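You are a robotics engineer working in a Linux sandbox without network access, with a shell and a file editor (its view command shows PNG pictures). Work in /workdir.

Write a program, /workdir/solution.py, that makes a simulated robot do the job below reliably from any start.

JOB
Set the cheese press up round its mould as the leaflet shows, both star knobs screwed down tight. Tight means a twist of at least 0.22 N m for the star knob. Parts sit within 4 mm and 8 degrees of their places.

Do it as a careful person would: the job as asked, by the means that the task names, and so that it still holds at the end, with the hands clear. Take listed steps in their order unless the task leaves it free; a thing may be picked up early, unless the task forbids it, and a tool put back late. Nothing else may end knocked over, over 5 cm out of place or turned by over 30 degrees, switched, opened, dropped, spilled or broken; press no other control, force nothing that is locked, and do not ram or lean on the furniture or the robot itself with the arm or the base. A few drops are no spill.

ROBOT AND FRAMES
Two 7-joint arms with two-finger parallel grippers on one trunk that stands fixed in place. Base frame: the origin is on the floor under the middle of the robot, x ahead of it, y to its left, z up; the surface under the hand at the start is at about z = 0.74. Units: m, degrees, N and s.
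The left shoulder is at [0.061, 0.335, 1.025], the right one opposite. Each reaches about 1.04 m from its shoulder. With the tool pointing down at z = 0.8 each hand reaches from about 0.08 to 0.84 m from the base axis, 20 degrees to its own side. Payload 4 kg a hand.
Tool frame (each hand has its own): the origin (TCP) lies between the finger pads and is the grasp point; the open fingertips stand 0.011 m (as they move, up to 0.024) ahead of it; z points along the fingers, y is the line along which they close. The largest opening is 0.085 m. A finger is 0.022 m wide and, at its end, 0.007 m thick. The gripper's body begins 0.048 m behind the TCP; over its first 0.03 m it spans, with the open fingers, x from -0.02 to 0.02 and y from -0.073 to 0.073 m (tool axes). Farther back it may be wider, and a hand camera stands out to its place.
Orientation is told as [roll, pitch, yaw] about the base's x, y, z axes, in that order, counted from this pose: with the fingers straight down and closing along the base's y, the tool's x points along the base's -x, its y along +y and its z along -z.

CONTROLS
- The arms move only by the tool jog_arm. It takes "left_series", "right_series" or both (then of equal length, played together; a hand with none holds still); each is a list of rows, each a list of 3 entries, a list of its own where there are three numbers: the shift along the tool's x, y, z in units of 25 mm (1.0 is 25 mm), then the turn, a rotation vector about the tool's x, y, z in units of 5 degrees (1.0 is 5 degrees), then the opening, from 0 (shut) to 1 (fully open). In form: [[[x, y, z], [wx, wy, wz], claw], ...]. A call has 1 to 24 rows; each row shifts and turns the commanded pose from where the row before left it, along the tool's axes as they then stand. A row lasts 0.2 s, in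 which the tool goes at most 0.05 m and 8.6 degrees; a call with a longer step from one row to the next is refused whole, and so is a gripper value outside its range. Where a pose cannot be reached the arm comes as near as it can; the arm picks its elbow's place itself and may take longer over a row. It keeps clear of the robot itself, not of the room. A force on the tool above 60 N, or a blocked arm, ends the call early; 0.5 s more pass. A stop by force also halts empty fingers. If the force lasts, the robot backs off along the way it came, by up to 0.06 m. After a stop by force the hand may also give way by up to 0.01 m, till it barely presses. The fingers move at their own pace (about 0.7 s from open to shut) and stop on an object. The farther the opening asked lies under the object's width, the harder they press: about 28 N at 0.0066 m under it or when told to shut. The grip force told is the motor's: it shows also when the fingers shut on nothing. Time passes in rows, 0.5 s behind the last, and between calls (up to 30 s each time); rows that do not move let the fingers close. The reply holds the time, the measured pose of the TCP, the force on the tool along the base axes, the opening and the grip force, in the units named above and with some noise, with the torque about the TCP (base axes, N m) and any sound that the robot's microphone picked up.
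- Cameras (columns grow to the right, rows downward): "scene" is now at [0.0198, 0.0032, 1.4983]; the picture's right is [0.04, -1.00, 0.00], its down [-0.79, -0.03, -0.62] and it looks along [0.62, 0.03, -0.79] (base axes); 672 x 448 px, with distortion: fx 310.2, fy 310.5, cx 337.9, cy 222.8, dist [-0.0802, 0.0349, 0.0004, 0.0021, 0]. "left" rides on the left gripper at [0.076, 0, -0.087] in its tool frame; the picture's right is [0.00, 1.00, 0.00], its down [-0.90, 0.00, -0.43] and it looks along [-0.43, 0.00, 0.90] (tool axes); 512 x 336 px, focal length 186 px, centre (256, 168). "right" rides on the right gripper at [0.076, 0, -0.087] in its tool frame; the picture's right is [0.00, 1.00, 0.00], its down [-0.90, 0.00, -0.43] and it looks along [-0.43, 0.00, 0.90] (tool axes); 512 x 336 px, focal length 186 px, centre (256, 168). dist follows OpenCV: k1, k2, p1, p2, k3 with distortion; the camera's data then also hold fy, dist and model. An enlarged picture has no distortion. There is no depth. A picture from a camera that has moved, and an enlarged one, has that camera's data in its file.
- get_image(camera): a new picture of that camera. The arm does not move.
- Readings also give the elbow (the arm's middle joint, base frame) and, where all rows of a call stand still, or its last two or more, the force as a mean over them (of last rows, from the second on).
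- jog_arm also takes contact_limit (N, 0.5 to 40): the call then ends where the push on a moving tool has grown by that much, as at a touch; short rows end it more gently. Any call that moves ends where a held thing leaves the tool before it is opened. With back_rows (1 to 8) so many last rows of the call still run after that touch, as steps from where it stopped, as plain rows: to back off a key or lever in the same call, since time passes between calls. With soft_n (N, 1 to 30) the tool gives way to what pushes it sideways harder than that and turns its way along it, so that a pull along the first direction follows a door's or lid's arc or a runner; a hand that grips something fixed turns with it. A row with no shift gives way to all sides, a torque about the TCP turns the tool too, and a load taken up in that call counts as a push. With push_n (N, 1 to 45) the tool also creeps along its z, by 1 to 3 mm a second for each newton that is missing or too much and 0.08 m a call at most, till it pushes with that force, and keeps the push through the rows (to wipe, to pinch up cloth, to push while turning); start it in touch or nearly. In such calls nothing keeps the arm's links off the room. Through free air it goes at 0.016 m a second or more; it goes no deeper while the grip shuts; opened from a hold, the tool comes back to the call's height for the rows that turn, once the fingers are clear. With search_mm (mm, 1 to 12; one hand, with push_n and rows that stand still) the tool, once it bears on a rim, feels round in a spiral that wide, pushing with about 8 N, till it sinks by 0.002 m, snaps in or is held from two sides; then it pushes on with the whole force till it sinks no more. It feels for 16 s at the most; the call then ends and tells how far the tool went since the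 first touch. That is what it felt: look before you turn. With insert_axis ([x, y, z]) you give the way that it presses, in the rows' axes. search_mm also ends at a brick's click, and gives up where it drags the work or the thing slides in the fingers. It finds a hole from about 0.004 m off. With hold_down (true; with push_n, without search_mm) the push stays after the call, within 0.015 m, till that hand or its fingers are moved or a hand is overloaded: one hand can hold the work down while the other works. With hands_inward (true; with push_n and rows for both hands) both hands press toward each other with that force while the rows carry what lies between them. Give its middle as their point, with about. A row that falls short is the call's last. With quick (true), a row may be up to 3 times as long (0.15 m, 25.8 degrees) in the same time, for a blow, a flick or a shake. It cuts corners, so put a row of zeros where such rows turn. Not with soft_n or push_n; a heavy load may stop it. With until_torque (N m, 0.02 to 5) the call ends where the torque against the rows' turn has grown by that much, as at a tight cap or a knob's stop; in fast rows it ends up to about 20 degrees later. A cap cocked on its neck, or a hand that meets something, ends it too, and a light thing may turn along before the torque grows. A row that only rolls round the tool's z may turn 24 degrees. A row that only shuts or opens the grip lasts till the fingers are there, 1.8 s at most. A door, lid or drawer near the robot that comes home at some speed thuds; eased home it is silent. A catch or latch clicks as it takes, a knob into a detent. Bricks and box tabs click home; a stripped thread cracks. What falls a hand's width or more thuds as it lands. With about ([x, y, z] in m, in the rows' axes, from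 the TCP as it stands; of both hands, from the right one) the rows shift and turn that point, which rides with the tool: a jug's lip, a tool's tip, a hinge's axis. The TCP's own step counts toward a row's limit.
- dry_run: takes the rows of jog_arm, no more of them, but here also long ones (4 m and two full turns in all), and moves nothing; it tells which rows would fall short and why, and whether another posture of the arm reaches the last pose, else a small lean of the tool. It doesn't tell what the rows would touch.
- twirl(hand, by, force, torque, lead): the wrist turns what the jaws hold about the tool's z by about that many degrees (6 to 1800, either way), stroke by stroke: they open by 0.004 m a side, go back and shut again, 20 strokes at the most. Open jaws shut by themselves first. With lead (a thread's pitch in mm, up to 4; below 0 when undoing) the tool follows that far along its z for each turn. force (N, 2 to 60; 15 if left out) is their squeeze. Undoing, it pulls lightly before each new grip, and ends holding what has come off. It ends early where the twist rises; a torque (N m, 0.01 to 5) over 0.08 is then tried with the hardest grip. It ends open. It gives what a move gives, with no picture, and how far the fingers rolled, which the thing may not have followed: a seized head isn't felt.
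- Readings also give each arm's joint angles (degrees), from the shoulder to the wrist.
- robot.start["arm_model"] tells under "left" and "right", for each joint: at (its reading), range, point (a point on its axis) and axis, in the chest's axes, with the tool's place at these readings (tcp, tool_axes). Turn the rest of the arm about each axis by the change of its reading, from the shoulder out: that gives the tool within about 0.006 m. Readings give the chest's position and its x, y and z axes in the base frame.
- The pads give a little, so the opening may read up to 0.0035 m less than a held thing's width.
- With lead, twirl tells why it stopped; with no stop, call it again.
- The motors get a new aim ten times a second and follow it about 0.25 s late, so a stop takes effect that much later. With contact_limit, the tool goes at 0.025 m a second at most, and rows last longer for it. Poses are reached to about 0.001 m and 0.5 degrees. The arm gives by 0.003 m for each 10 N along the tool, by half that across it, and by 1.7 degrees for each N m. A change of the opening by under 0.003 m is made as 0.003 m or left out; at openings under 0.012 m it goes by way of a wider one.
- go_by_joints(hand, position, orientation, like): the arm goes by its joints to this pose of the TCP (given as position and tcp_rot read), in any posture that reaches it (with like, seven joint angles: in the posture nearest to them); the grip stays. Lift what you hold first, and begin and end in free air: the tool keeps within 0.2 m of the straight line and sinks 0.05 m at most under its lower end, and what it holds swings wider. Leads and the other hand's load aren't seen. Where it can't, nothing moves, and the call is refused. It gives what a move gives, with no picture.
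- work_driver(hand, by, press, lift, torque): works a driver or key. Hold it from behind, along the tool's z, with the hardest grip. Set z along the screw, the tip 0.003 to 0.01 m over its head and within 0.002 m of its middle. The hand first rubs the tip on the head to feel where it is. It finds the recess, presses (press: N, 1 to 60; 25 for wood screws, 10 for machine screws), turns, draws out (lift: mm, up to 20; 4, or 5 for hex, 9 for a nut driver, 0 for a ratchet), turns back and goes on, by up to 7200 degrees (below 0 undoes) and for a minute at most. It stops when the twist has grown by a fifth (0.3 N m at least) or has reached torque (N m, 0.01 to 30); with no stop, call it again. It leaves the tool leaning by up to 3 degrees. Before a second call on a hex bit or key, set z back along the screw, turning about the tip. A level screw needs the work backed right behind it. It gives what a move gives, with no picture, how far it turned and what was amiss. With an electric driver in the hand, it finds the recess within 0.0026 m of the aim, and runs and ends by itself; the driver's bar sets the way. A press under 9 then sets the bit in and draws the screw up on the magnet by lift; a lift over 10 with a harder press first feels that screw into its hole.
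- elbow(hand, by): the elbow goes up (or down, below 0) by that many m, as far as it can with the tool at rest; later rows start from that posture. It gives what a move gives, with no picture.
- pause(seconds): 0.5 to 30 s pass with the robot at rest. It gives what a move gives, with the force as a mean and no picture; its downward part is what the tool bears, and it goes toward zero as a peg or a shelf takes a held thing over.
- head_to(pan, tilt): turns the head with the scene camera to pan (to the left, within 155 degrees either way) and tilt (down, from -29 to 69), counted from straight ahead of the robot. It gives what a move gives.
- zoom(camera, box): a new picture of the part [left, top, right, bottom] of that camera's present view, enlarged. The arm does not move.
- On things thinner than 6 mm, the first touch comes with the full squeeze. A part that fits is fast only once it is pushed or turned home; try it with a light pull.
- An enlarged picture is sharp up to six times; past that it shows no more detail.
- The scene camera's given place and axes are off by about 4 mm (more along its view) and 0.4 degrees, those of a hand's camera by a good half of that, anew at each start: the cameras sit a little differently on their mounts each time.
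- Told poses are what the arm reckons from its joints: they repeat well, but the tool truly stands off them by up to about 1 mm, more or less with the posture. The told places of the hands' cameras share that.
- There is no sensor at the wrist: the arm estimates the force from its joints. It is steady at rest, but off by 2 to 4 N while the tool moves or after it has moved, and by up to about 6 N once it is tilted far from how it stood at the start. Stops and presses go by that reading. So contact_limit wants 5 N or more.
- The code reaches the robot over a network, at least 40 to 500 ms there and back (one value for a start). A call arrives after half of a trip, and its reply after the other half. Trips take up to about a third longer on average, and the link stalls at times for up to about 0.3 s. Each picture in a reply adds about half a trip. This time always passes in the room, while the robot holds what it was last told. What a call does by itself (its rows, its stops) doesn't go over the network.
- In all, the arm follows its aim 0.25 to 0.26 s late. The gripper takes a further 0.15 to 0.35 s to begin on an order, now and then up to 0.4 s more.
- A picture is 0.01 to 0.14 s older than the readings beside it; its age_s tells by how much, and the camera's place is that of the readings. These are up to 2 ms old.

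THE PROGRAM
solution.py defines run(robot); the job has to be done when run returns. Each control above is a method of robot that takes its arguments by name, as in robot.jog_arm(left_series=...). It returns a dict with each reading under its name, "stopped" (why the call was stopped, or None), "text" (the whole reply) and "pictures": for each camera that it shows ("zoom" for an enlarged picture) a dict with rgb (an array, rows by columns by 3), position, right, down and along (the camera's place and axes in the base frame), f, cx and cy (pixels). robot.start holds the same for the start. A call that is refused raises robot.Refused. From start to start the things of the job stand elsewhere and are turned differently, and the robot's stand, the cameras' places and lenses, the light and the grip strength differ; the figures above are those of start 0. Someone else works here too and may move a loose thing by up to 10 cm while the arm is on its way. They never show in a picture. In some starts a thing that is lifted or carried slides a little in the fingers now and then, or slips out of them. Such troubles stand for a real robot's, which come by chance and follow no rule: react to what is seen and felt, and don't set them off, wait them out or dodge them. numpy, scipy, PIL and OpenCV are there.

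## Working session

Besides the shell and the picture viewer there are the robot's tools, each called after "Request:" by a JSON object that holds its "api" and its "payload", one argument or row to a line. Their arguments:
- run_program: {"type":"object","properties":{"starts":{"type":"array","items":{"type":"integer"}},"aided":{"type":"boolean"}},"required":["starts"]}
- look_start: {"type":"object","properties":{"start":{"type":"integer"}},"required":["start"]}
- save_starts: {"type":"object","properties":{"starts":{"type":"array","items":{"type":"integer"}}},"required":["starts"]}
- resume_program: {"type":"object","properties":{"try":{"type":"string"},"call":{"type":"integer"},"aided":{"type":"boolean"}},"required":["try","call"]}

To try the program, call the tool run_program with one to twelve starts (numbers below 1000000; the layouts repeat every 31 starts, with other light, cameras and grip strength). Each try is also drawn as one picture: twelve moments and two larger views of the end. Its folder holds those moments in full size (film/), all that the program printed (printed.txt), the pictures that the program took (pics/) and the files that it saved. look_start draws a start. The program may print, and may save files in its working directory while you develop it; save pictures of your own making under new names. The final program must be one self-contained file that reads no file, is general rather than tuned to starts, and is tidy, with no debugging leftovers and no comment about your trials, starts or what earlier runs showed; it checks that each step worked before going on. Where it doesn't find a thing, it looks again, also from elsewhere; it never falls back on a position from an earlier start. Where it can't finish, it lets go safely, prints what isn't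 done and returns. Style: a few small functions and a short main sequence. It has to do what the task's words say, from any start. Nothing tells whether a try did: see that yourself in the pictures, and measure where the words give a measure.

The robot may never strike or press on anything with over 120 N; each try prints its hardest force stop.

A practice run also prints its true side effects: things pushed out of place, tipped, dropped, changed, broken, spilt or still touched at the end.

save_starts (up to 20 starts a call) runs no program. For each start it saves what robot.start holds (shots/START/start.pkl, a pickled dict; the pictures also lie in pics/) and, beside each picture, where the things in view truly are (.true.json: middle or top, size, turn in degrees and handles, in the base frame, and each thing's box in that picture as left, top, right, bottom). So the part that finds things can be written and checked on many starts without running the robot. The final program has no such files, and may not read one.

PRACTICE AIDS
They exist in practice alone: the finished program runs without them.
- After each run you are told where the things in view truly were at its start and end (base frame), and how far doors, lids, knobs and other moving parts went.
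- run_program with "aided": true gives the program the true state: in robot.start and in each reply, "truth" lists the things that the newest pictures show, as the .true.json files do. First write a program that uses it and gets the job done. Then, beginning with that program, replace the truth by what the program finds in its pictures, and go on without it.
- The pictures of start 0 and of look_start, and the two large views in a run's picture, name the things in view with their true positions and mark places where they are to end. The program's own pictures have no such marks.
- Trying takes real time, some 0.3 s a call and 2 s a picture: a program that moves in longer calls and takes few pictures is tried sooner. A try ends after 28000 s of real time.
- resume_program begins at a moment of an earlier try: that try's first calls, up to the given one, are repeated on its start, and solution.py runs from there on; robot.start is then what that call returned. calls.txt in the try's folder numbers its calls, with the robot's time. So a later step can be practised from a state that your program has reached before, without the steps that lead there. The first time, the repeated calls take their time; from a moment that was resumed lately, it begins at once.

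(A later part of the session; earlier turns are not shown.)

View /workdir/runs/045_start375/film.png

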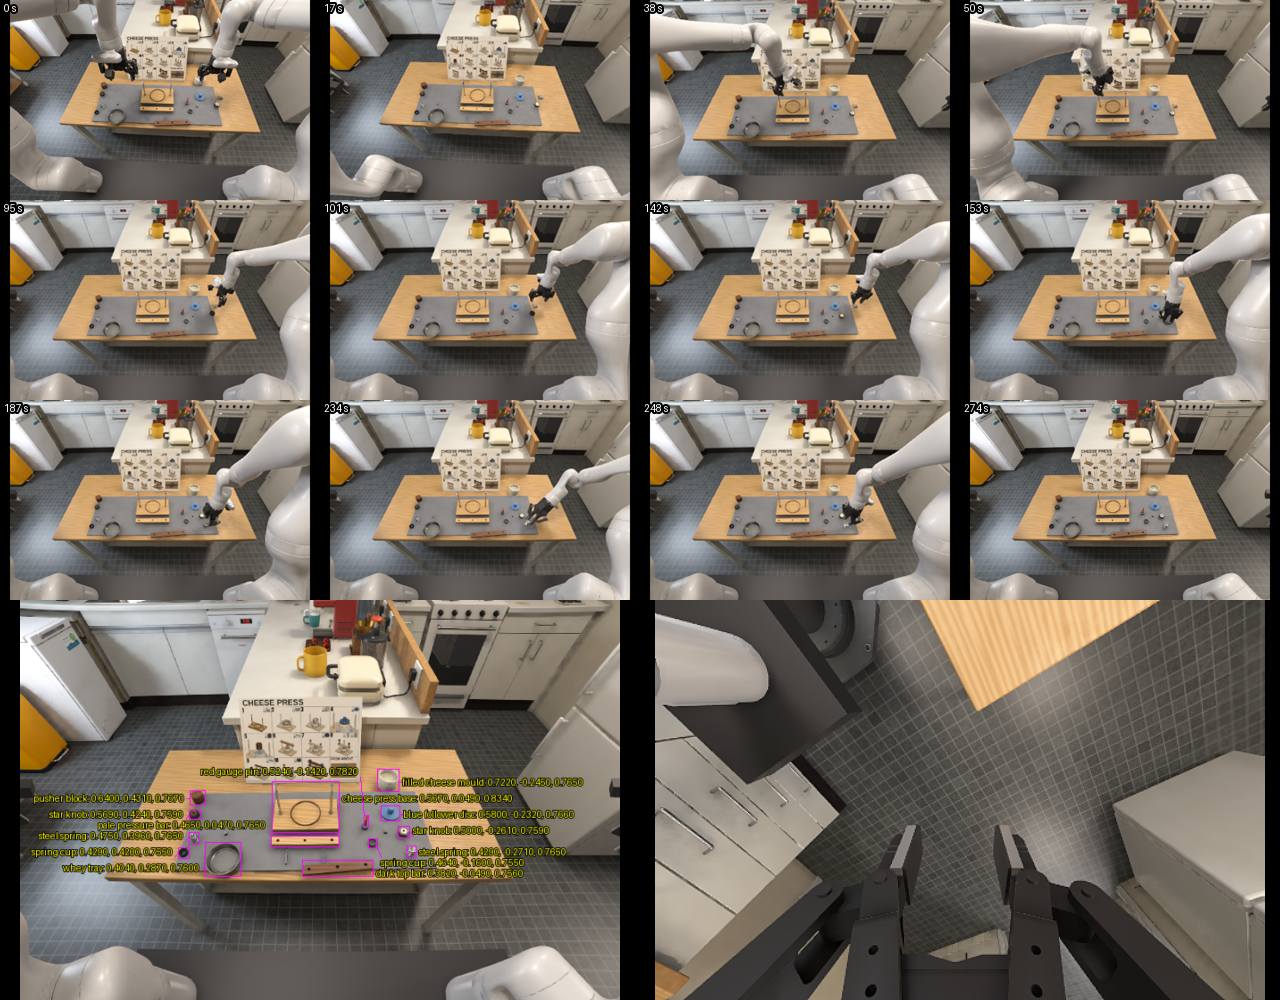

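Request:
{"api": "run_program", "payload": {
  "starts": [404,406,415,418,419,421,422,423,425,428,429,430]
}}

```text
start 404: the program ran to its end; ended at 1839 s after 715 calls; force stops 0; side effects: none; picture: runs/046_start404/film.png
truly, at the start (base frame, m): cheese press base middle [0.599, -0.056, 0.834], turned 95.0 degrees; whey tray middle [0.615, 0.142, 0.76], turned -90.0 degrees; filled cheese mould middle [0.626, -0.228, 0.775], turned -90.0 degrees; blue follower disc middle [0.601, -0.441, 0.764], turned 100.0 degrees; pusher block middle [0.715, 0.217, 0.757], turned 54.0 degrees; pale pressure bar middle [0.478, -0.043, 0.765], turned -90.0 degrees; red gauge pin middle [0.536, -0.233, 0.782], turned -90.0 degrees; spring cup middle [0.611, 0.341, 0.755], turned -80.0 degrees; steel spring middle [0.462, 0.308, 0.765], turned -4.0 degrees; spring cup middle [0.402, -0.278, 0.755], turned 40.0 degrees; steel spring middle [0.672, -0.369, 0.765], turned 129.0 degrees; dark top bar middle [0.422, 0.041, 0.762], turned -91.0 degrees; star knob middle [0.514, 0.256, 0.759], turned 116.0 degrees; star knob middle [0.459, -0.311, 0.759], turned -176.0 degrees; grey parts board middle [0.54, -0.043, 0.752], turned -90.0 degrees
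truly, at the end (base frame, m): cheese press base middle [0.595, -0.056, 0.834], turned 94.0 degrees; whey tray middle [0.594, -0.056, 0.781], turned -126.0 degrees; filled cheese mould middle [0.594, -0.056, 0.799], turned -36.0 degrees; blue follower disc middle [0.594, -0.055, 0.82], turned -74.0 degrees; pusher block middle [0.595, -0.055, 0.829], turned -34.0 degrees; pale pressure bar middle [0.595, -0.057, 0.853], turned -86.0 degrees; red gauge pin middle [0.595, -0.057, 0.881], turned -106.0 degrees; spring cup middle [0.589, 0.025, 0.865], turned 130.0 degrees; steel spring middle [0.588, 0.024, 0.879], turned 2.0 degrees; spring cup middle [0.6, -0.138, 0.865], turned 153.0 degrees; steel spring middle [0.599, -0.137, 0.879], turned -32.0 degrees; dark top bar middle [0.595, -0.057, 0.9], turned -86.0 degrees; star knob middle [0.59, 0.025, 0.915], turned -139.0 degrees; star knob middle [0.6, -0.138, 0.916], turned -33.0 degrees
The press is set up and both knobs are tight.

start 406: the program ran to its end; ended at 1852 s after 718 calls; force stops 0; side effects: none; picture: runs/046_start406/film.png
truly, at the start (base frame, m): cheese press base middle [0.567, 0.049, 0.834], turned -89.0 degrees; whey tray middle [0.404, 0.287, 0.76], turned -91.0 degrees; filled cheese mould middle [0.722, -0.245, 0.765], turned -127.0 degrees; blue follower disc middle [0.58, -0.232, 0.766], turned -13.0 degrees; pusher block middle [0.64, 0.431, 0.767], turned -59.0 degrees; pale pressure bar middle [0.465, 0.047, 0.765], turned -89.0 degrees; red gauge pin middle [0.524, -0.142, 0.782], turned -89.0 degrees; spring cup middle [0.429, 0.42, 0.755], turned -97.0 degrees; steel spring middle [0.475, 0.396, 0.765], turned 5.0 degrees; spring cup middle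 [0.464, -0.16, 0.755], turned 15.0 degrees; steel spring middle [0.584, -0.373, 0.751], turned -175.0 degrees; dark top bar middle [0.382, -0.049, 0.756], turned -85.0 degrees; star knob middle [0.569, 0.424, 0.759], turned -59.0 degrees; star knob middle [0.519, -0.333, 0.759], turned 55.0 degrees; grey parts board middle [0.527, 0.048, 0.752], turned -89.0 degrees; cheese press leaflet middle [0.824, 0.068, 0.873], turned -90.0 degrees
truly, at the end (base frame, m): cheese press base middle [0.557, 0.043, 0.834], turned -102.0 degrees; whey tray middle [0.558, 0.044, 0.781], turned -139.0 degrees; filled cheese mould middle [0.559, 0.043, 0.799], turned 91.0 degrees; blue follower disc middle [0.558, 0.044, 0.82], turned 69.0 degrees; pusher block middle [0.558, 0.043, 0.829], turned 59.0 degrees; pale pressure bar middle [0.557, 0.044, 0.853], turned -102.0 degrees; red gauge pin middle [0.558, 0.044, 0.881], turned -143.0 degrees; spring cup middle [0.574, 0.123, 0.865], turned -154.0 degrees; steel spring middle [0.574, 0.123, 0.879], turned 59.0 degrees; spring cup middle [0.54, -0.037, 0.865], turned -43.0 degrees; steel spring middle [0.54, -0.036, 0.879], turned -90.0 degrees; dark top bar middle [0.557, 0.044, 0.9], turned 78.0 degrees; star knob middle [0.575, 0.124, 0.915], turned 11.0 degrees; star knob middle [0.54, -0.037, 0.915], turned 144.0 degrees
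The press is set up and both knobs are tight.

start 415: the program ran to its end; ended at 2119 s after 800 calls; force stops 0; side effects: none; picture: runs/046_start415/film.png
truly, at the start (base frame, m): cheese press base middle [0.582, -0.016, 0.834], turned -90.0 degrees; whey tray middle [0.607, 0.157, 0.76], turned 92.0 degrees; filled cheese mould middle [0.703, -0.293, 0.773], turned -75.0 degrees; blue follower disc middle [0.539, -0.301, 0.766], turned -16.0 degrees; pusher block middle [0.649, 0.365, 0.767], turned -56.0 degrees; pale pressure bar middle [0.48, -0.016, 0.765], turned -90.0 degrees; red gauge pin middle [0.537, -0.206, 0.782], turned -90.0 degrees; spring cup middle [0.538, 0.273, 0.755], turned -158.0 degrees; steel spring middle [0.484, 0.3, 0.765], turned 121.0 degrees; spring cup middle [0.395, -0.248, 0.755], turned 93.0 degrees; steel spring middle [0.604, -0.389, 0.765], turned -33.0 degrees; dark top bar middle [0.427, -0.016, 0.764], turned -90.0 degrees; star knob middle [0.441, 0.227, 0.759], turned 176.0 degrees; star knob middle [0.539, -0.377, 0.759], turned -23.0 degrees; grey parts board middle [0.542, -0.016, 0.752], turned -90.0 degrees; cheese press leaflet middle [0.82, 0.033, 0.873], turned -92.0 degrees
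truly, at the end (base frame, m): cheese press base middle [0.58, -0.016, 0.834], turned -91.0 degrees; whey tray middle [0.579, -0.016, 0.781], turned 75.0 degrees; filled cheese mould middle [0.579, -0.017, 0.799], turned 11.0 degrees; blue follower disc middle [0.579, -0.017, 0.82], turned 28.0 degrees; pusher block middle [0.58, -0.018, 0.829], turned -116.0 degrees; pale pressure bar middle [0.58, -0.015, 0.853], turned -91.0 degrees; red gauge pin middle [0.58, -0.015, 0.881], turned 95.0 degrees; spring cup middle [0.581, 0.066, 0.865], turned 136.0 degrees; steel spring middle [0.582, 0.067, 0.879], turned 70.0 degrees; spring cup middle [0.58, -0.097, 0.865], turned 166.0 degrees; steel spring middle [0.579, -0.097, 0.879], turned -55.0 degrees; dark top bar middle [0.581, -0.015, 0.9], turned -90.0 degrees; star knob middle [0.581, 0.066, 0.915], turned 6.0 degrees; star knob middle [0.579, -0.098, 0.915], turned -6.0 degrees
Trying again: the mould slipped out.
The press is set up and both knobs are tight.

start 418: the program ran to its end; ended at 1985 s after 772 calls; force stops 0; side effects: none; picture: runs/046_start418/film.png
truly, at the start (base frame, m): cheese press base middle [0.585, -0.01, 0.834], turned -90.0 degrees; whey tray middle [0.57, 0.178, 0.76], turned 66.0 degrees; filled cheese mould middle [0.63, -0.195, 0.775], turned -90.0 degrees; blue follower disc middle [0.661, -0.292, 0.766], turned 158.0 degrees; pusher block middle [0.728, 0.272, 0.757], turned -157.0 degrees; pale pressure bar middle [0.483, -0.01, 0.765], turned -90.0 degrees; red gauge pin middle [0.54, -0.2, 0.782], turned -90.0 degrees; spring cup middle [0.368, -0.003, 0.745], turned 167.0 degrees; steel spring middle [0.559, 0.283, 0.765], turned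 -134.0 degrees; spring cup middle [0.482, -0.228, 0.755], turned 92.0 degrees; steel spring middle [0.537, -0.387, 0.765], turned 82.0 degrees; dark top bar middle [0.43, -0.01, 0.764], turned -90.0 degrees; star knob middle [0.447, 0.222, 0.759], turned -124.0 degrees; star knob middle [0.497, -0.32, 0.759], turned 180.0 degrees; grey parts board middle [0.545, -0.01, 0.752], turned -90.0 degrees; cheese press leaflet middle [0.823, 0.015, 0.873], turned -90.0 degrees
truly, at the end (base frame, m): cheese press base middle [0.574, -0.014, 0.834], turned -101.0 degrees; whey tray middle [0.573, -0.014, 0.781], turned 39.0 degrees; filled cheese mould middle [0.573, -0.015, 0.799], turned -56.0 degrees; blue follower disc middle [0.573, -0.015, 0.82], turned 12.0 degrees; pusher block middle [0.574, -0.014, 0.829], turned 73.0 degrees; pale pressure bar middle [0.574, -0.013, 0.853], turned -101.0 degrees; red gauge pin middle [0.574, -0.013, 0.881], turned 68.0 degrees; spring cup middle [0.59, 0.067, 0.865], turned 26.0 degrees; steel spring middle [0.59, 0.068, 0.879], turned 133.0 degrees; spring cup middle [0.558, -0.094, 0.865], turned -148.0 degrees; steel spring middle [0.559, -0.094, 0.879], turned -62.0 degrees; dark top bar middle [0.574, -0.014, 0.9], turned -101.0 degrees; star knob middle [0.59, 0.066, 0.915], turned -33.0 degrees; star knob middle [0.558, -0.095, 0.915], turned -27.0 degrees
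Trying again: the knob slipped out.
The press is set up and both knobs are tight.

start 419: the program ran to its end; ended at 1978 s after 762 calls; force stops 0; side effects: none; picture: runs/046_start419/film.png
truly, at the start (base frame, m): cheese press base middle [0.58, -0.059, 0.834], turned -91.0 degrees; whey tray middle [0.586, 0.315, 0.76], turned -127.0 degrees; filled cheese mould middle [0.626, -0.273, 0.775], turned -82.0 degrees; blue follower disc middle [0.658, -0.376, 0.766], turned -127.0 degrees; pusher block middle [0.717, 0.209, 0.757], turned 177.0 degrees; pale pressure bar middle [0.478, -0.056, 0.765], turned -91.0 degrees; red gauge pin middle [0.531, -0.247, 0.782], turned -91.0 degrees; spring cup middle [0.435, 0.333, 0.755], turned -139.0 degrees; steel spring middle [0.466, 0.282, 0.765], turned -50.0 degrees; spring cup middle [0.599, -0.196, 0.755], turned -82.0 degrees; steel spring middle [0.581, -0.48, 0.751], turned -178.0 degrees; dark top bar middle [0.369, -0.021, 0.746], turned -94.0 degrees; star knob middle [0.385, 0.16, 0.751], turned 138.0 degrees; star knob middle [0.528, -0.392, 0.759], turned -168.0 degrees; grey parts board middle [0.54, -0.058, 0.752], turned -91.0 degrees; cheese press leaflet middle [0.819, -0.044, 0.873], turned -91.0 degrees
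truly, at the end (base frame, m): cheese press base middle [0.568, -0.059, 0.834], turned -100.0 degrees; whey tray middle [0.567, -0.059, 0.781], turned -139.0 degrees; filled cheese mould middle [0.567, -0.058, 0.799], turned 137.0 degrees; blue follower disc middle [0.566, -0.058, 0.82], turned 120.0 degrees; pusher block middle [0.567, -0.058, 0.829], turned 38.0 degrees; pale pressure bar middle [0.567, -0.059, 0.853], turned -100.0 degrees; red gauge pin middle [0.567, -0.059, 0.881], turned 86.0 degrees; spring cup middle [0.582, 0.022, 0.865], turned -27.0 degrees; steel spring middle [0.582, 0.022, 0.879], turned -49.0 degrees; spring cup middle [0.554, -0.139, 0.865], turned -73.0 degrees; steel spring middle [0.554, -0.138, 0.879], turned 51.0 degrees; dark top bar middle [0.568, -0.059, 0.9], turned -99.0 degrees; star knob middle [0.582, 0.022, 0.915], turned 134.0 degrees; star knob middle [0.553, -0.139, 0.915], turned -125.0 degrees
Trying again: the fingers met something beside the dark bar.
The press is set up and both knobs are tight.

start 421: the program ran to its end; ended at 1871 s after 739 calls; force stops 0; side effects: none; picture: runs/046_start421/film.png
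truly, at the start (base frame, m): cheese press base middle [0.577, -0.006, 0.834], turned -91.0 degrees; whey tray middle [0.582, 0.187, 0.76], turned -49.0 degrees; filled cheese mould middle [0.727, -0.29, 0.765], turned 66.0 degrees; blue follower disc middle [0.555, -0.393, 0.766], turned -130.0 degrees; pusher block middle [0.705, 0.363, 0.763], turned -15.0 degrees; pale pressure bar middle [0.475, -0.004, 0.765], turned -91.0 degrees; red gauge pin middle [0.529, -0.195, 0.782], turned -91.0 degrees; spring cup middle [0.489, 0.347, 0.755], turned -42.0 degrees; steel spring middle [0.357, 0.357, 0.751], turned 83.0 degrees; spring cup middle [0.603, -0.165, 0.755], turned -147.0 degrees; steel spring middle [0.541, -0.307, 0.765], turned 25.0 degrees; dark top bar middle [0.422, -0.003, 0.764], turned -91.0 degrees; star knob middle [0.408, 0.287, 0.759], turned -16.0 degrees; star knob middle [0.652, -0.395, 0.759], turned -24.0 degrees; grey parts board middle [0.537, -0.005, 0.752], turned -91.0 degrees; cheese press leaflet middle [0.817, 0.045, 0.873], turned -88.0 degrees
truly, at the end (base frame, m): cheese press base middle [0.568, -0.007, 0.834], turned -97.0 degrees; whey tray middle [0.567, -0.007, 0.781], turned -70.0 degrees; filled cheese mould middle [0.568, -0.007, 0.799], turned 105.0 degrees; blue follower disc middle [0.567, -0.007, 0.82], turned -7.0 degrees; pusher block middle [0.567, -0.007, 0.829], turned 5.0 degrees; pale pressure bar middle [0.568, -0.007, 0.853], turned -97.0 degrees; red gauge pin middle [0.569, -0.007, 0.881], turned -116.0 degrees; spring cup middle [0.578, 0.075, 0.865], turned -157.0 degrees; steel spring middle [0.578, 0.074, 0.879], turned -50.0 degrees; spring cup middle [0.558, -0.088, 0.865], turned 79.0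 degrees; steel spring middle [0.559, -0.087, 0.879], turned -10.0 degrees; dark top bar middle [0.568, -0.006, 0.9], turned -97.0 degrees; star knob middle [0.578, 0.075, 0.915], turned -39.0 degrees; star knob middle [0.558, -0.088, 0.915], turned 7.0 degrees
The press is set up and both knobs are tight.

start 422: the program ran to its end; ended at 2326 s after 839 calls; force stops 0; side effects: none; picture: runs/046_start422/film.png
truly, at the start (base frame, m): cheese press base middle [0.685, 0.09, 0.834], turned -90.0 degrees; whey tray middle [0.72, 0.275, 0.76], turned -90.0 degrees; filled cheese mould middle [0.837, -0.22, 0.765], turned 29.0 degrees; blue follower disc middle [0.732, -0.229, 0.766], turned -10.0 degrees; pusher block middle [0.812, 0.372, 0.762], turned -88.0 degrees; pale pressure bar middle [0.583, 0.09, 0.765], turned -90.0 degrees; red gauge pin middle [0.64, -0.1, 0.782], turned -90.0 degrees; spring cup middle [0.664, 0.392, 0.755], turned -76.0 degrees; steel spring middle [0.47, 0.278, 0.751], turned 93.0 degrees; spring cup middle [0.505, -0.173, 0.755], turned -8.0 degrees; steel spring middle [0.593, -0.243, 0.765], turned 114.0 degrees; dark top bar middle [0.53, 0.09, 0.764], turned -90.0 degrees; star knob middle [0.599, 0.272, 0.759], turned 66.0 degrees; star knob middle [0.654, -0.199, 0.759], turned 33.0 degrees; grey parts board middle [0.645, 0.09, 0.752], turned -90.0 degrees
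truly, at the end (base frame, m): cheese press base middle [0.67, 0.088, 0.834], turned -98.0 degrees; whey tray middle [0.67, 0.088, 0.781], turned -71.0 degrees; filled cheese mould middle [0.67, 0.087, 0.799], turned -29.0 degrees; blue follower disc middle [0.669, 0.087, 0.82], turned 77.0 degrees; pusher block middle [0.669, 0.086, 0.829], turned -84.0 degrees; pale pressure bar middle [0.67, 0.089, 0.853], turned -98.0 degrees; red gauge pin middle [0.67, 0.089, 0.881], turned -4.0 degrees; spring cup middle [0.681, 0.17, 0.865], turned 157.0 degrees; steel spring middle [0.68, 0.17, 0.879], turned 75.0 degrees; spring cup middle [0.659, 0.007, 0.865], turned 68.0 degrees; steel spring middle [0.659, 0.007, 0.879], turned -124.0 degrees; dark top bar middle [0.671, 0.088, 0.9], turned -98.0 degrees; star knob middle [0.681, 0.17, 0.915], turned 44.0 degrees; star knob middle [0.659, 0.007, 0.915], turned 17.0 degrees
The press is set up and both knobs are tight.

start 423: the program ran to its end; ended at 2368 s after 855 calls; force stops 0; side effects: none; picture: runs/046_start423/film.png
truly, at the start (base frame, m): cheese press base middle [0.719, -0.109, 0.834], turned -91.0 degrees; whey tray middle [0.756, 0.076, 0.76], turned -91.0 degrees; filled cheese mould middle [0.797, -0.304, 0.775], turned -21.0 degrees; blue follower disc middle [0.721, -0.477, 0.766], turned -115.0 degrees; pusher block middle [0.885, 0.17, 0.757], turned 121.0 degrees; pale pressure bar middle [0.617, -0.108, 0.765], turned -91.0 degrees; red gauge pin middle [0.671, -0.298, 0.782], turned -91.0 degrees; spring cup middle [0.645, 0.068, 0.755], turned -149.0 degrees; steel spring middle [0.573, -0.092, 0.765], turned 112.0 degrees; spring cup middle [0.636,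 -0.272, 0.755], turned 133.0 degrees; steel spring middle [0.688, -0.395, 0.765], turned -153.0 degrees; dark top bar middle [0.534, -0.235, 0.759], turned 69.0 degrees; star knob middle [0.555, 0.254, 0.759], turned -17.0 degrees; star knob middle [0.577, -0.428, 0.759], turned 31.0 degrees; grey parts board middle [0.679, -0.108, 0.752], turned -91.0 degrees
truly, at the end (base frame, m): cheese press base middle [0.703, -0.106, 0.834], turned -85.0 degrees; whey tray middle [0.703, -0.106, 0.781], turned -102.0 degrees; filled cheese mould middle [0.703, -0.106, 0.799], turned -58.0 degrees; blue follower disc middle [0.703, -0.106, 0.82], turned 11.0 degrees; pusher block middle [0.704, -0.106, 0.829], turned 141.0 degrees; pale pressure bar middle [0.703, -0.105, 0.853], turned -85.0 degrees; red gauge pin middle [0.702, -0.104, 0.881], turned -6.0 degrees; spring cup middle [0.696, -0.024, 0.865], turned -70.0 degrees; steel spring middle [0.695, -0.024, 0.879], turned 35.0 degrees; spring cup middle [0.71, -0.187, 0.865], turned -165.0 degrees; steel spring middle [0.71, -0.187, 0.879], turned 111.0 degrees; dark top bar middle [0.703, -0.105, 0.9], turned -85.0 degrees; star knob middle [0.696, -0.024, 0.915], turned -121.0 degrees; star knob middle [0.71, -0.187, 0.915], turned 37.0 degrees
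Trying again: the tray slipped out.
The press is set up and both knobs are tight.

start 425: the program ran to its end; ended at 2079 s after 760 calls; force stops 0; side effects: none; picture: runs/046_start425/film.png
truly, at the start (base frame, m): cheese press base middle [0.589, -0.003, 0.834], turned -89.0 degrees; whey tray middle [0.591, 0.197, 0.76], turned -2.0 degrees; filled cheese mould middle [0.649, -0.225, 0.775], turned -173.0 degrees; blue follower disc middle [0.575, -0.356, 0.766], turned 104.0 degrees; pusher block middle [0.659, 0.329, 0.767], turned 2.0 degrees; pale pressure bar middle [0.487, -0.004, 0.765], turned -89.0 degrees; red gauge pin middle [0.547, -0.193, 0.782], turned -89.0 degrees; spring cup middle [0.408, 0.17, 0.755], turned -62.0 degrees; steel spring middle [0.486, 0.383, 0.765], turned -161.0 degrees; spring cup middle [0.417, -0.167, 0.755], turned 164.0 degrees; steel spring middle [0.462, -0.299, 0.765], turned 29.0 degrees; dark top bar middle [0.434, -0.005, 0.764], turned -89.0 degrees; star knob middle [0.48, 0.276, 0.759], turned 81.0 degrees; star knob middle [0.436, -0.361, 0.759], turned -95.0 degrees; grey parts board middle [0.549, -0.003, 0.752], turned -89.0 degrees; cheese press leaflet middle [0.82, -0.01, 0.873], turned -90.0 degrees
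truly, at the end (base frame, m): cheese press base middle [0.59, -0.003, 0.834], turned -90.0 degrees; whey tray middle [0.589, -0.004, 0.781], turned -57.0 degrees; filled cheese mould middle [0.589, -0.004, 0.799], turned -129.0 degrees; blue follower disc middle [0.59, -0.005, 0.82], turned -142.0 degrees; pusher block middle [0.59, -0.005, 0.829], turned -134.0 degrees; pale pressure bar middle [0.59, -0.003, 0.853], turned -90.0 degrees; red gauge pin middle [0.59, -0.003, 0.881], turned -105.0 degrees; spring cup middle [0.589, 0.078, 0.865], turned -148.0 degrees; steel spring middle [0.589, 0.078, 0.879], turned -108.0 degrees; spring cup middle [0.59, -0.085, 0.865], turned -66.0 degrees; steel spring middle [0.59, -0.084, 0.879], turned -141.0 degrees; dark top bar middle [0.59, -0.004, 0.9], turned -90.0 degrees; star knob middle [0.59, 0.079, 0.915], turned -97.0 degrees; star knob middle [0.59, -0.085, 0.915], turned -59.0 degrees
The press is set up and both knobs are tight.

start 428: the program ran to its end; ended at 2311 s after 845 calls; force stops 0; side effects: none; picture: runs/046_start428/film.png
truly, at the start (base frame, m): cheese press base middle [0.635, -0.01, 0.834], turned -90.0 degrees; whey tray middle [0.67, 0.175, 0.76], turned -90.0 degrees; filled cheese mould middle [0.673, -0.184, 0.775], turned 106.0 degrees; blue follower disc middle [0.645, -0.317, 0.766], turned 174.0 degrees; pusher block middle [0.674, 0.308, 0.767], turned 11.0 degrees; pale pressure bar middle [0.532, 0.037, 0.765], turned 91.0 degrees; red gauge pin middle [0.59, -0.2, 0.782], turned -90.0 degrees; spring cup middle [0.59, 0.385, 0.753], turned -140.0 degrees; steel spring middle [0.49, 0.236, 0.765], turned 52.0 degrees; spring cup middle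 [0.431, -0.256, 0.745], turned 72.0 degrees; steel spring middle [0.653, -0.433, 0.751], turned -180.0 degrees; dark top bar middle [0.449, 0.04, 0.758], turned -81.0 degrees; star knob middle [0.437, 0.315, 0.755], turned -65.0 degrees; star knob middle [0.57, -0.348, 0.759], turned -145.0 degrees; grey parts board middle [0.595, -0.01, 0.752], turned -90.0 degrees
truly, at the end (base frame, m): cheese press base middle [0.638, -0.006, 0.834], turned -88.0 degrees; whey tray middle [0.638, -0.006, 0.781], turned -31.0 degrees; filled cheese mould middle [0.638, -0.006, 0.799], turned -71.0 degrees; blue follower disc middle [0.638, -0.006, 0.82], turned 98.0 degrees; pusher block middle [0.638, -0.007, 0.829], turned -77.0 degrees; pale pressure bar middle [0.638, -0.006, 0.853], turned 92.0 degrees; red gauge pin middle [0.638, -0.006, 0.881], turned 76.0 degrees; spring cup middle [0.635, 0.077, 0.865], turned 149.0 degrees; steel spring middle [0.634, 0.076, 0.879], turned 138.0 degrees; spring cup middle [0.642, -0.087, 0.865], turned -148.0 degrees; steel spring middle [0.642, -0.086, 0.879], turned -29.0 degrees; dark top bar middle [0.638, -0.005, 0.9], turned -87.0 degrees; star knob middle [0.635, 0.076, 0.915], turned -120.0 degrees; star knob middle [0.641, -0.088, 0.915], turned -101.0 degrees
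Trying again: the pale bar slipped out.
Trying again: the spring slipped out.
Trying again: the dark bar slipped out.
The press is set up and both knobs are tight.

start 429: the program ran to its end; ended at 2002 s after 764 calls; force stops 0; side effects: none; picture: runs/046_start429/film.png
truly, at the start (base frame, m): cheese press base middle [0.635, 0.04, 0.834], turned -90.0 degrees; whey tray middle [0.67, 0.225, 0.76], turned -90.0 degrees; filled cheese mould middle [0.707, -0.15, 0.775], turned 67.0 degrees; blue follower disc middle [0.622, -0.316, 0.766], turned -102.0 degrees; pusher block middle [0.766, 0.309, 0.757], turned -50.0 degrees; pale pressure bar middle [0.533, 0.04, 0.765], turned -90.0 degrees; red gauge pin middle [0.59, -0.15, 0.782], turned -90.0 degrees; spring cup middle [0.553, 0.322, 0.755], turned -5.0 degrees; steel spring middle [0.621, 0.353, 0.765], turned 61.0 degrees; spring cup middle [0.431, -0.235, 0.745], turned -138.0 degrees; steel spring middle [0.523, -0.337, 0.765], turned 38.0 degrees; dark top bar middle [0.435, 0.146, 0.752], turned -88.0 degrees; star knob middle [0.512, 0.387, 0.759], turned 143.0 degrees; star knob middle [0.721, -0.321, 0.759], turned -93.0 degrees; grey parts board middle [0.595, 0.04, 0.752], turned -90.0 degrees
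truly, at the end (base frame, m): cheese press base middle [0.637, 0.036, 0.834], turned -95.0 degrees; whey tray middle [0.637, 0.035, 0.781], turned -66.0 degrees; filled cheese mould middle [0.637, 0.034, 0.799], turned -83.0 degrees; blue follower disc middle [0.637, 0.034, 0.82], turned -108.0 degrees; pusher block middle [0.637, 0.033, 0.829], turned -109.0 degrees; pale pressure bar middle [0.637, 0.035, 0.853], turned -95.0 degrees; red gauge pin middle [0.637, 0.036, 0.881], turned 32.0 degrees; spring cup middle [0.643, 0.117, 0.865], turned -19.0 degrees; steel spring middle [0.643, 0.117, 0.879], turned -4.0 degrees; spring cup middle [0.631, -0.046, 0.865], turned 148.0 degrees; steel spring middle [0.63, -0.046, 0.879], turned 11.0 degrees; dark top bar middle [0.637, 0.036, 0.9], turned 86.0 degrees; star knob middle [0.644, 0.117, 0.915], turned -134.0 degrees; star knob middle [0.63, -0.046, 0.915], turned 7.0 degrees
Trying again: the dark bar slipped out.
The press is set up and both knobs are tight.

start 430: the program ran to its end; ended at 2088 s after 794 calls; force stops 0; side effects: none; picture: runs/046_start430/film.png
truly, at the start (base frame, m): cheese press base middle [0.688, 0.029, 0.834], turned -90.0 degrees; whey tray middle [0.704, 0.227, 0.76], turned 105.0 degrees; filled cheese mould middle [0.75, -0.173, 0.775], turned -167.0 degrees; blue follower disc middle [0.764, -0.336, 0.766], turned -61.0 degrees; pusher block middle [0.758, 0.339, 0.767], turned -151.0 degrees; pale pressure bar middle [0.586, 0.029, 0.765], turned -90.0 degrees; red gauge pin middle [0.642, -0.161, 0.782], turned -90.0 degrees; spring cup middle [0.565, 0.3, 0.755], turned 86.0 degrees; steel spring middle [0.505, 0.24, 0.765], turned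 -62.0 degrees; spring cup middle [0.489, -0.182, 0.751], turned -169.0 degrees; steel spring middle [0.783, -0.252, 0.765], turned 75.0 degrees; dark top bar middle [0.533, 0.029, 0.764], turned -90.0 degrees; star knob middle [0.55, 0.395, 0.759], turned 20.0 degrees; star knob middle [0.572, -0.311, 0.759], turned -135.0 degrees; grey parts board middle [0.648, 0.029, 0.752], turned -90.0 degrees
truly, at the end (base frame, m): cheese press base middle [0.688, 0.018, 0.834], turned -112.0 degrees; whey tray middle [0.687, 0.017, 0.781], turned 116.0 degrees; filled cheese mould middle [0.687, 0.017, 0.799], turned -110.0 degrees; blue follower disc middle [0.686, 0.017, 0.82], turned -6.0 degrees; pusher block middle [0.686, 0.016, 0.829], turned -104.0 degrees; pale pressure bar middle [0.688, 0.018, 0.853], turned -112.0 degrees; red gauge pin middle [0.688, 0.018, 0.881], turned -27.0 degrees; spring cup middle [0.719, 0.094, 0.865], turned 180.0 degrees; steel spring middle [0.719, 0.094, 0.879], turned -42.0 degrees; spring cup middle [0.658, -0.058, 0.865], turned 32.0 degrees; steel spring middle [0.658, -0.058, 0.879], turned 119.0 degrees; dark top bar middle [0.689, 0.018, 0.9], turned -112.0 degrees; star knob middle [0.719, 0.094, 0.915], turned -148.0 degrees; star knob middle [0.658, -0.058, 0.915], turned -147.0 degrees
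Trying again: the pusher block is not where it was expected.
The press is set up and both knobs are tight.
```

```bash
cd /workdir; cmp solution.py runs/046_start430/solution.py && echo "same as the file that ran"; grep -nE "DEV|note\(|dev_|save_state|open\(|truth|pickle" solution.py; grep -nE "^(import|from) " solution.py; grep -c "slipped out" runs/046_*/printed.txt; tail -qn1 runs/046_*/printed.txt | sort | uniq -c
```

```text
same as the file that ran
6:from contextlib import suppress
7:from copy import copy
8:from dataclasses import dataclass, replace
9:from functools import cache, partial
10:from itertools import product, zip_longest
12:import cv2
13:import numpy as np
14:from numpy.linalg import inv
15:from scipy.spatial.transform import Rotation
runs/046_start404/printed.txt:0
runs/046_start406/printed.txt:0
runs/046_start415/printed.txt:1
runs/046_start418/printed.txt:1
runs/046_start419/printed.txt:0
runs/046_start421/printed.txt:0
runs/046_start422/printed.txt:0
runs/046_start423/printed.txt:1
runs/046_start425/printed.txt:0
runs/046_start428/printed.txt:3
runs/046_start429/printed.txt:1
runs/046_start430/printed.txt:0
     12 The press is set up and both knobs are tight.
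```

View /workdir/runs/046_start430/film.png

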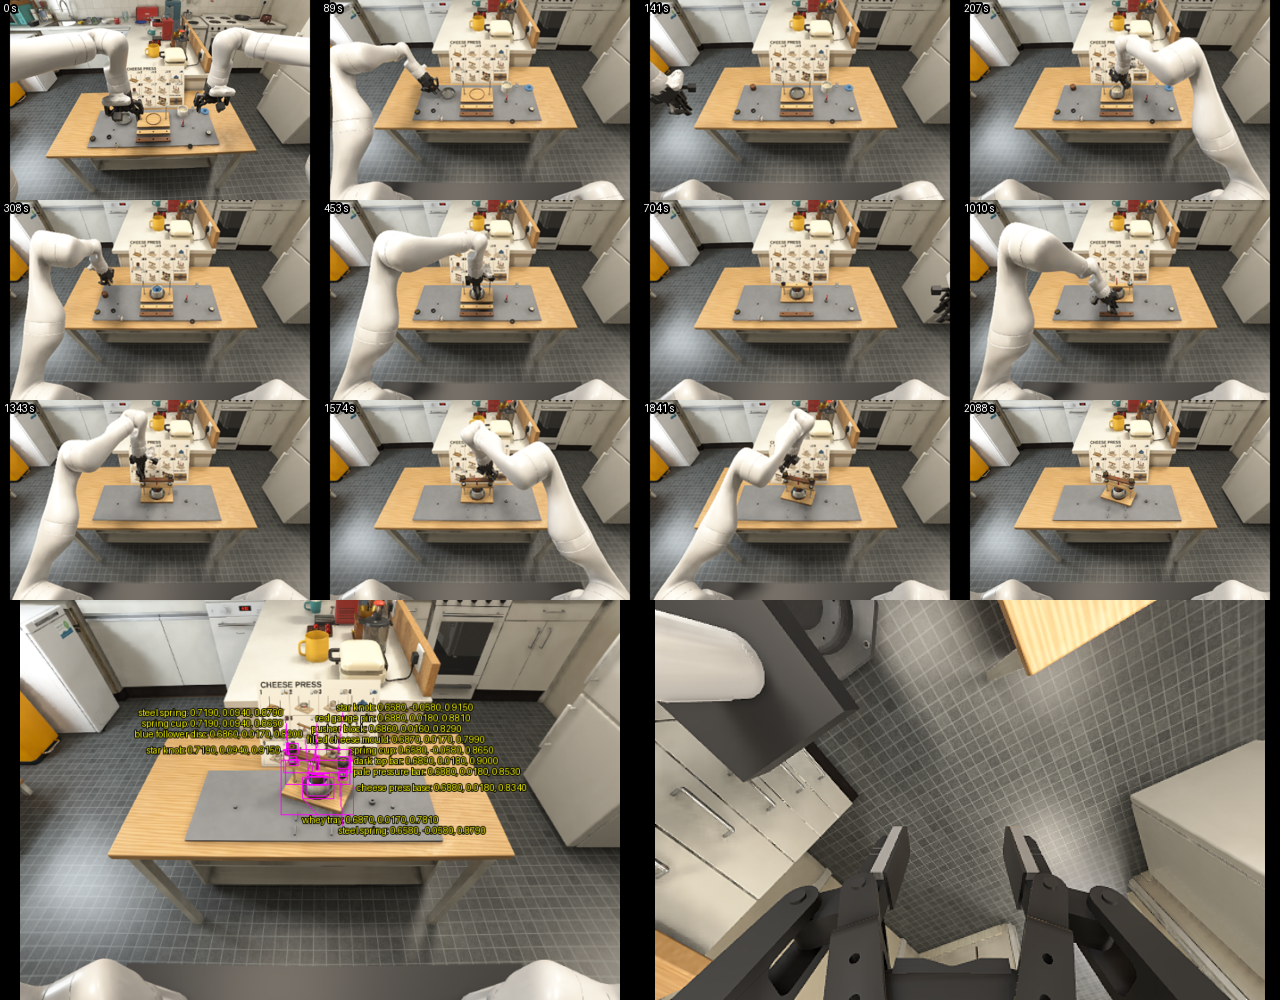

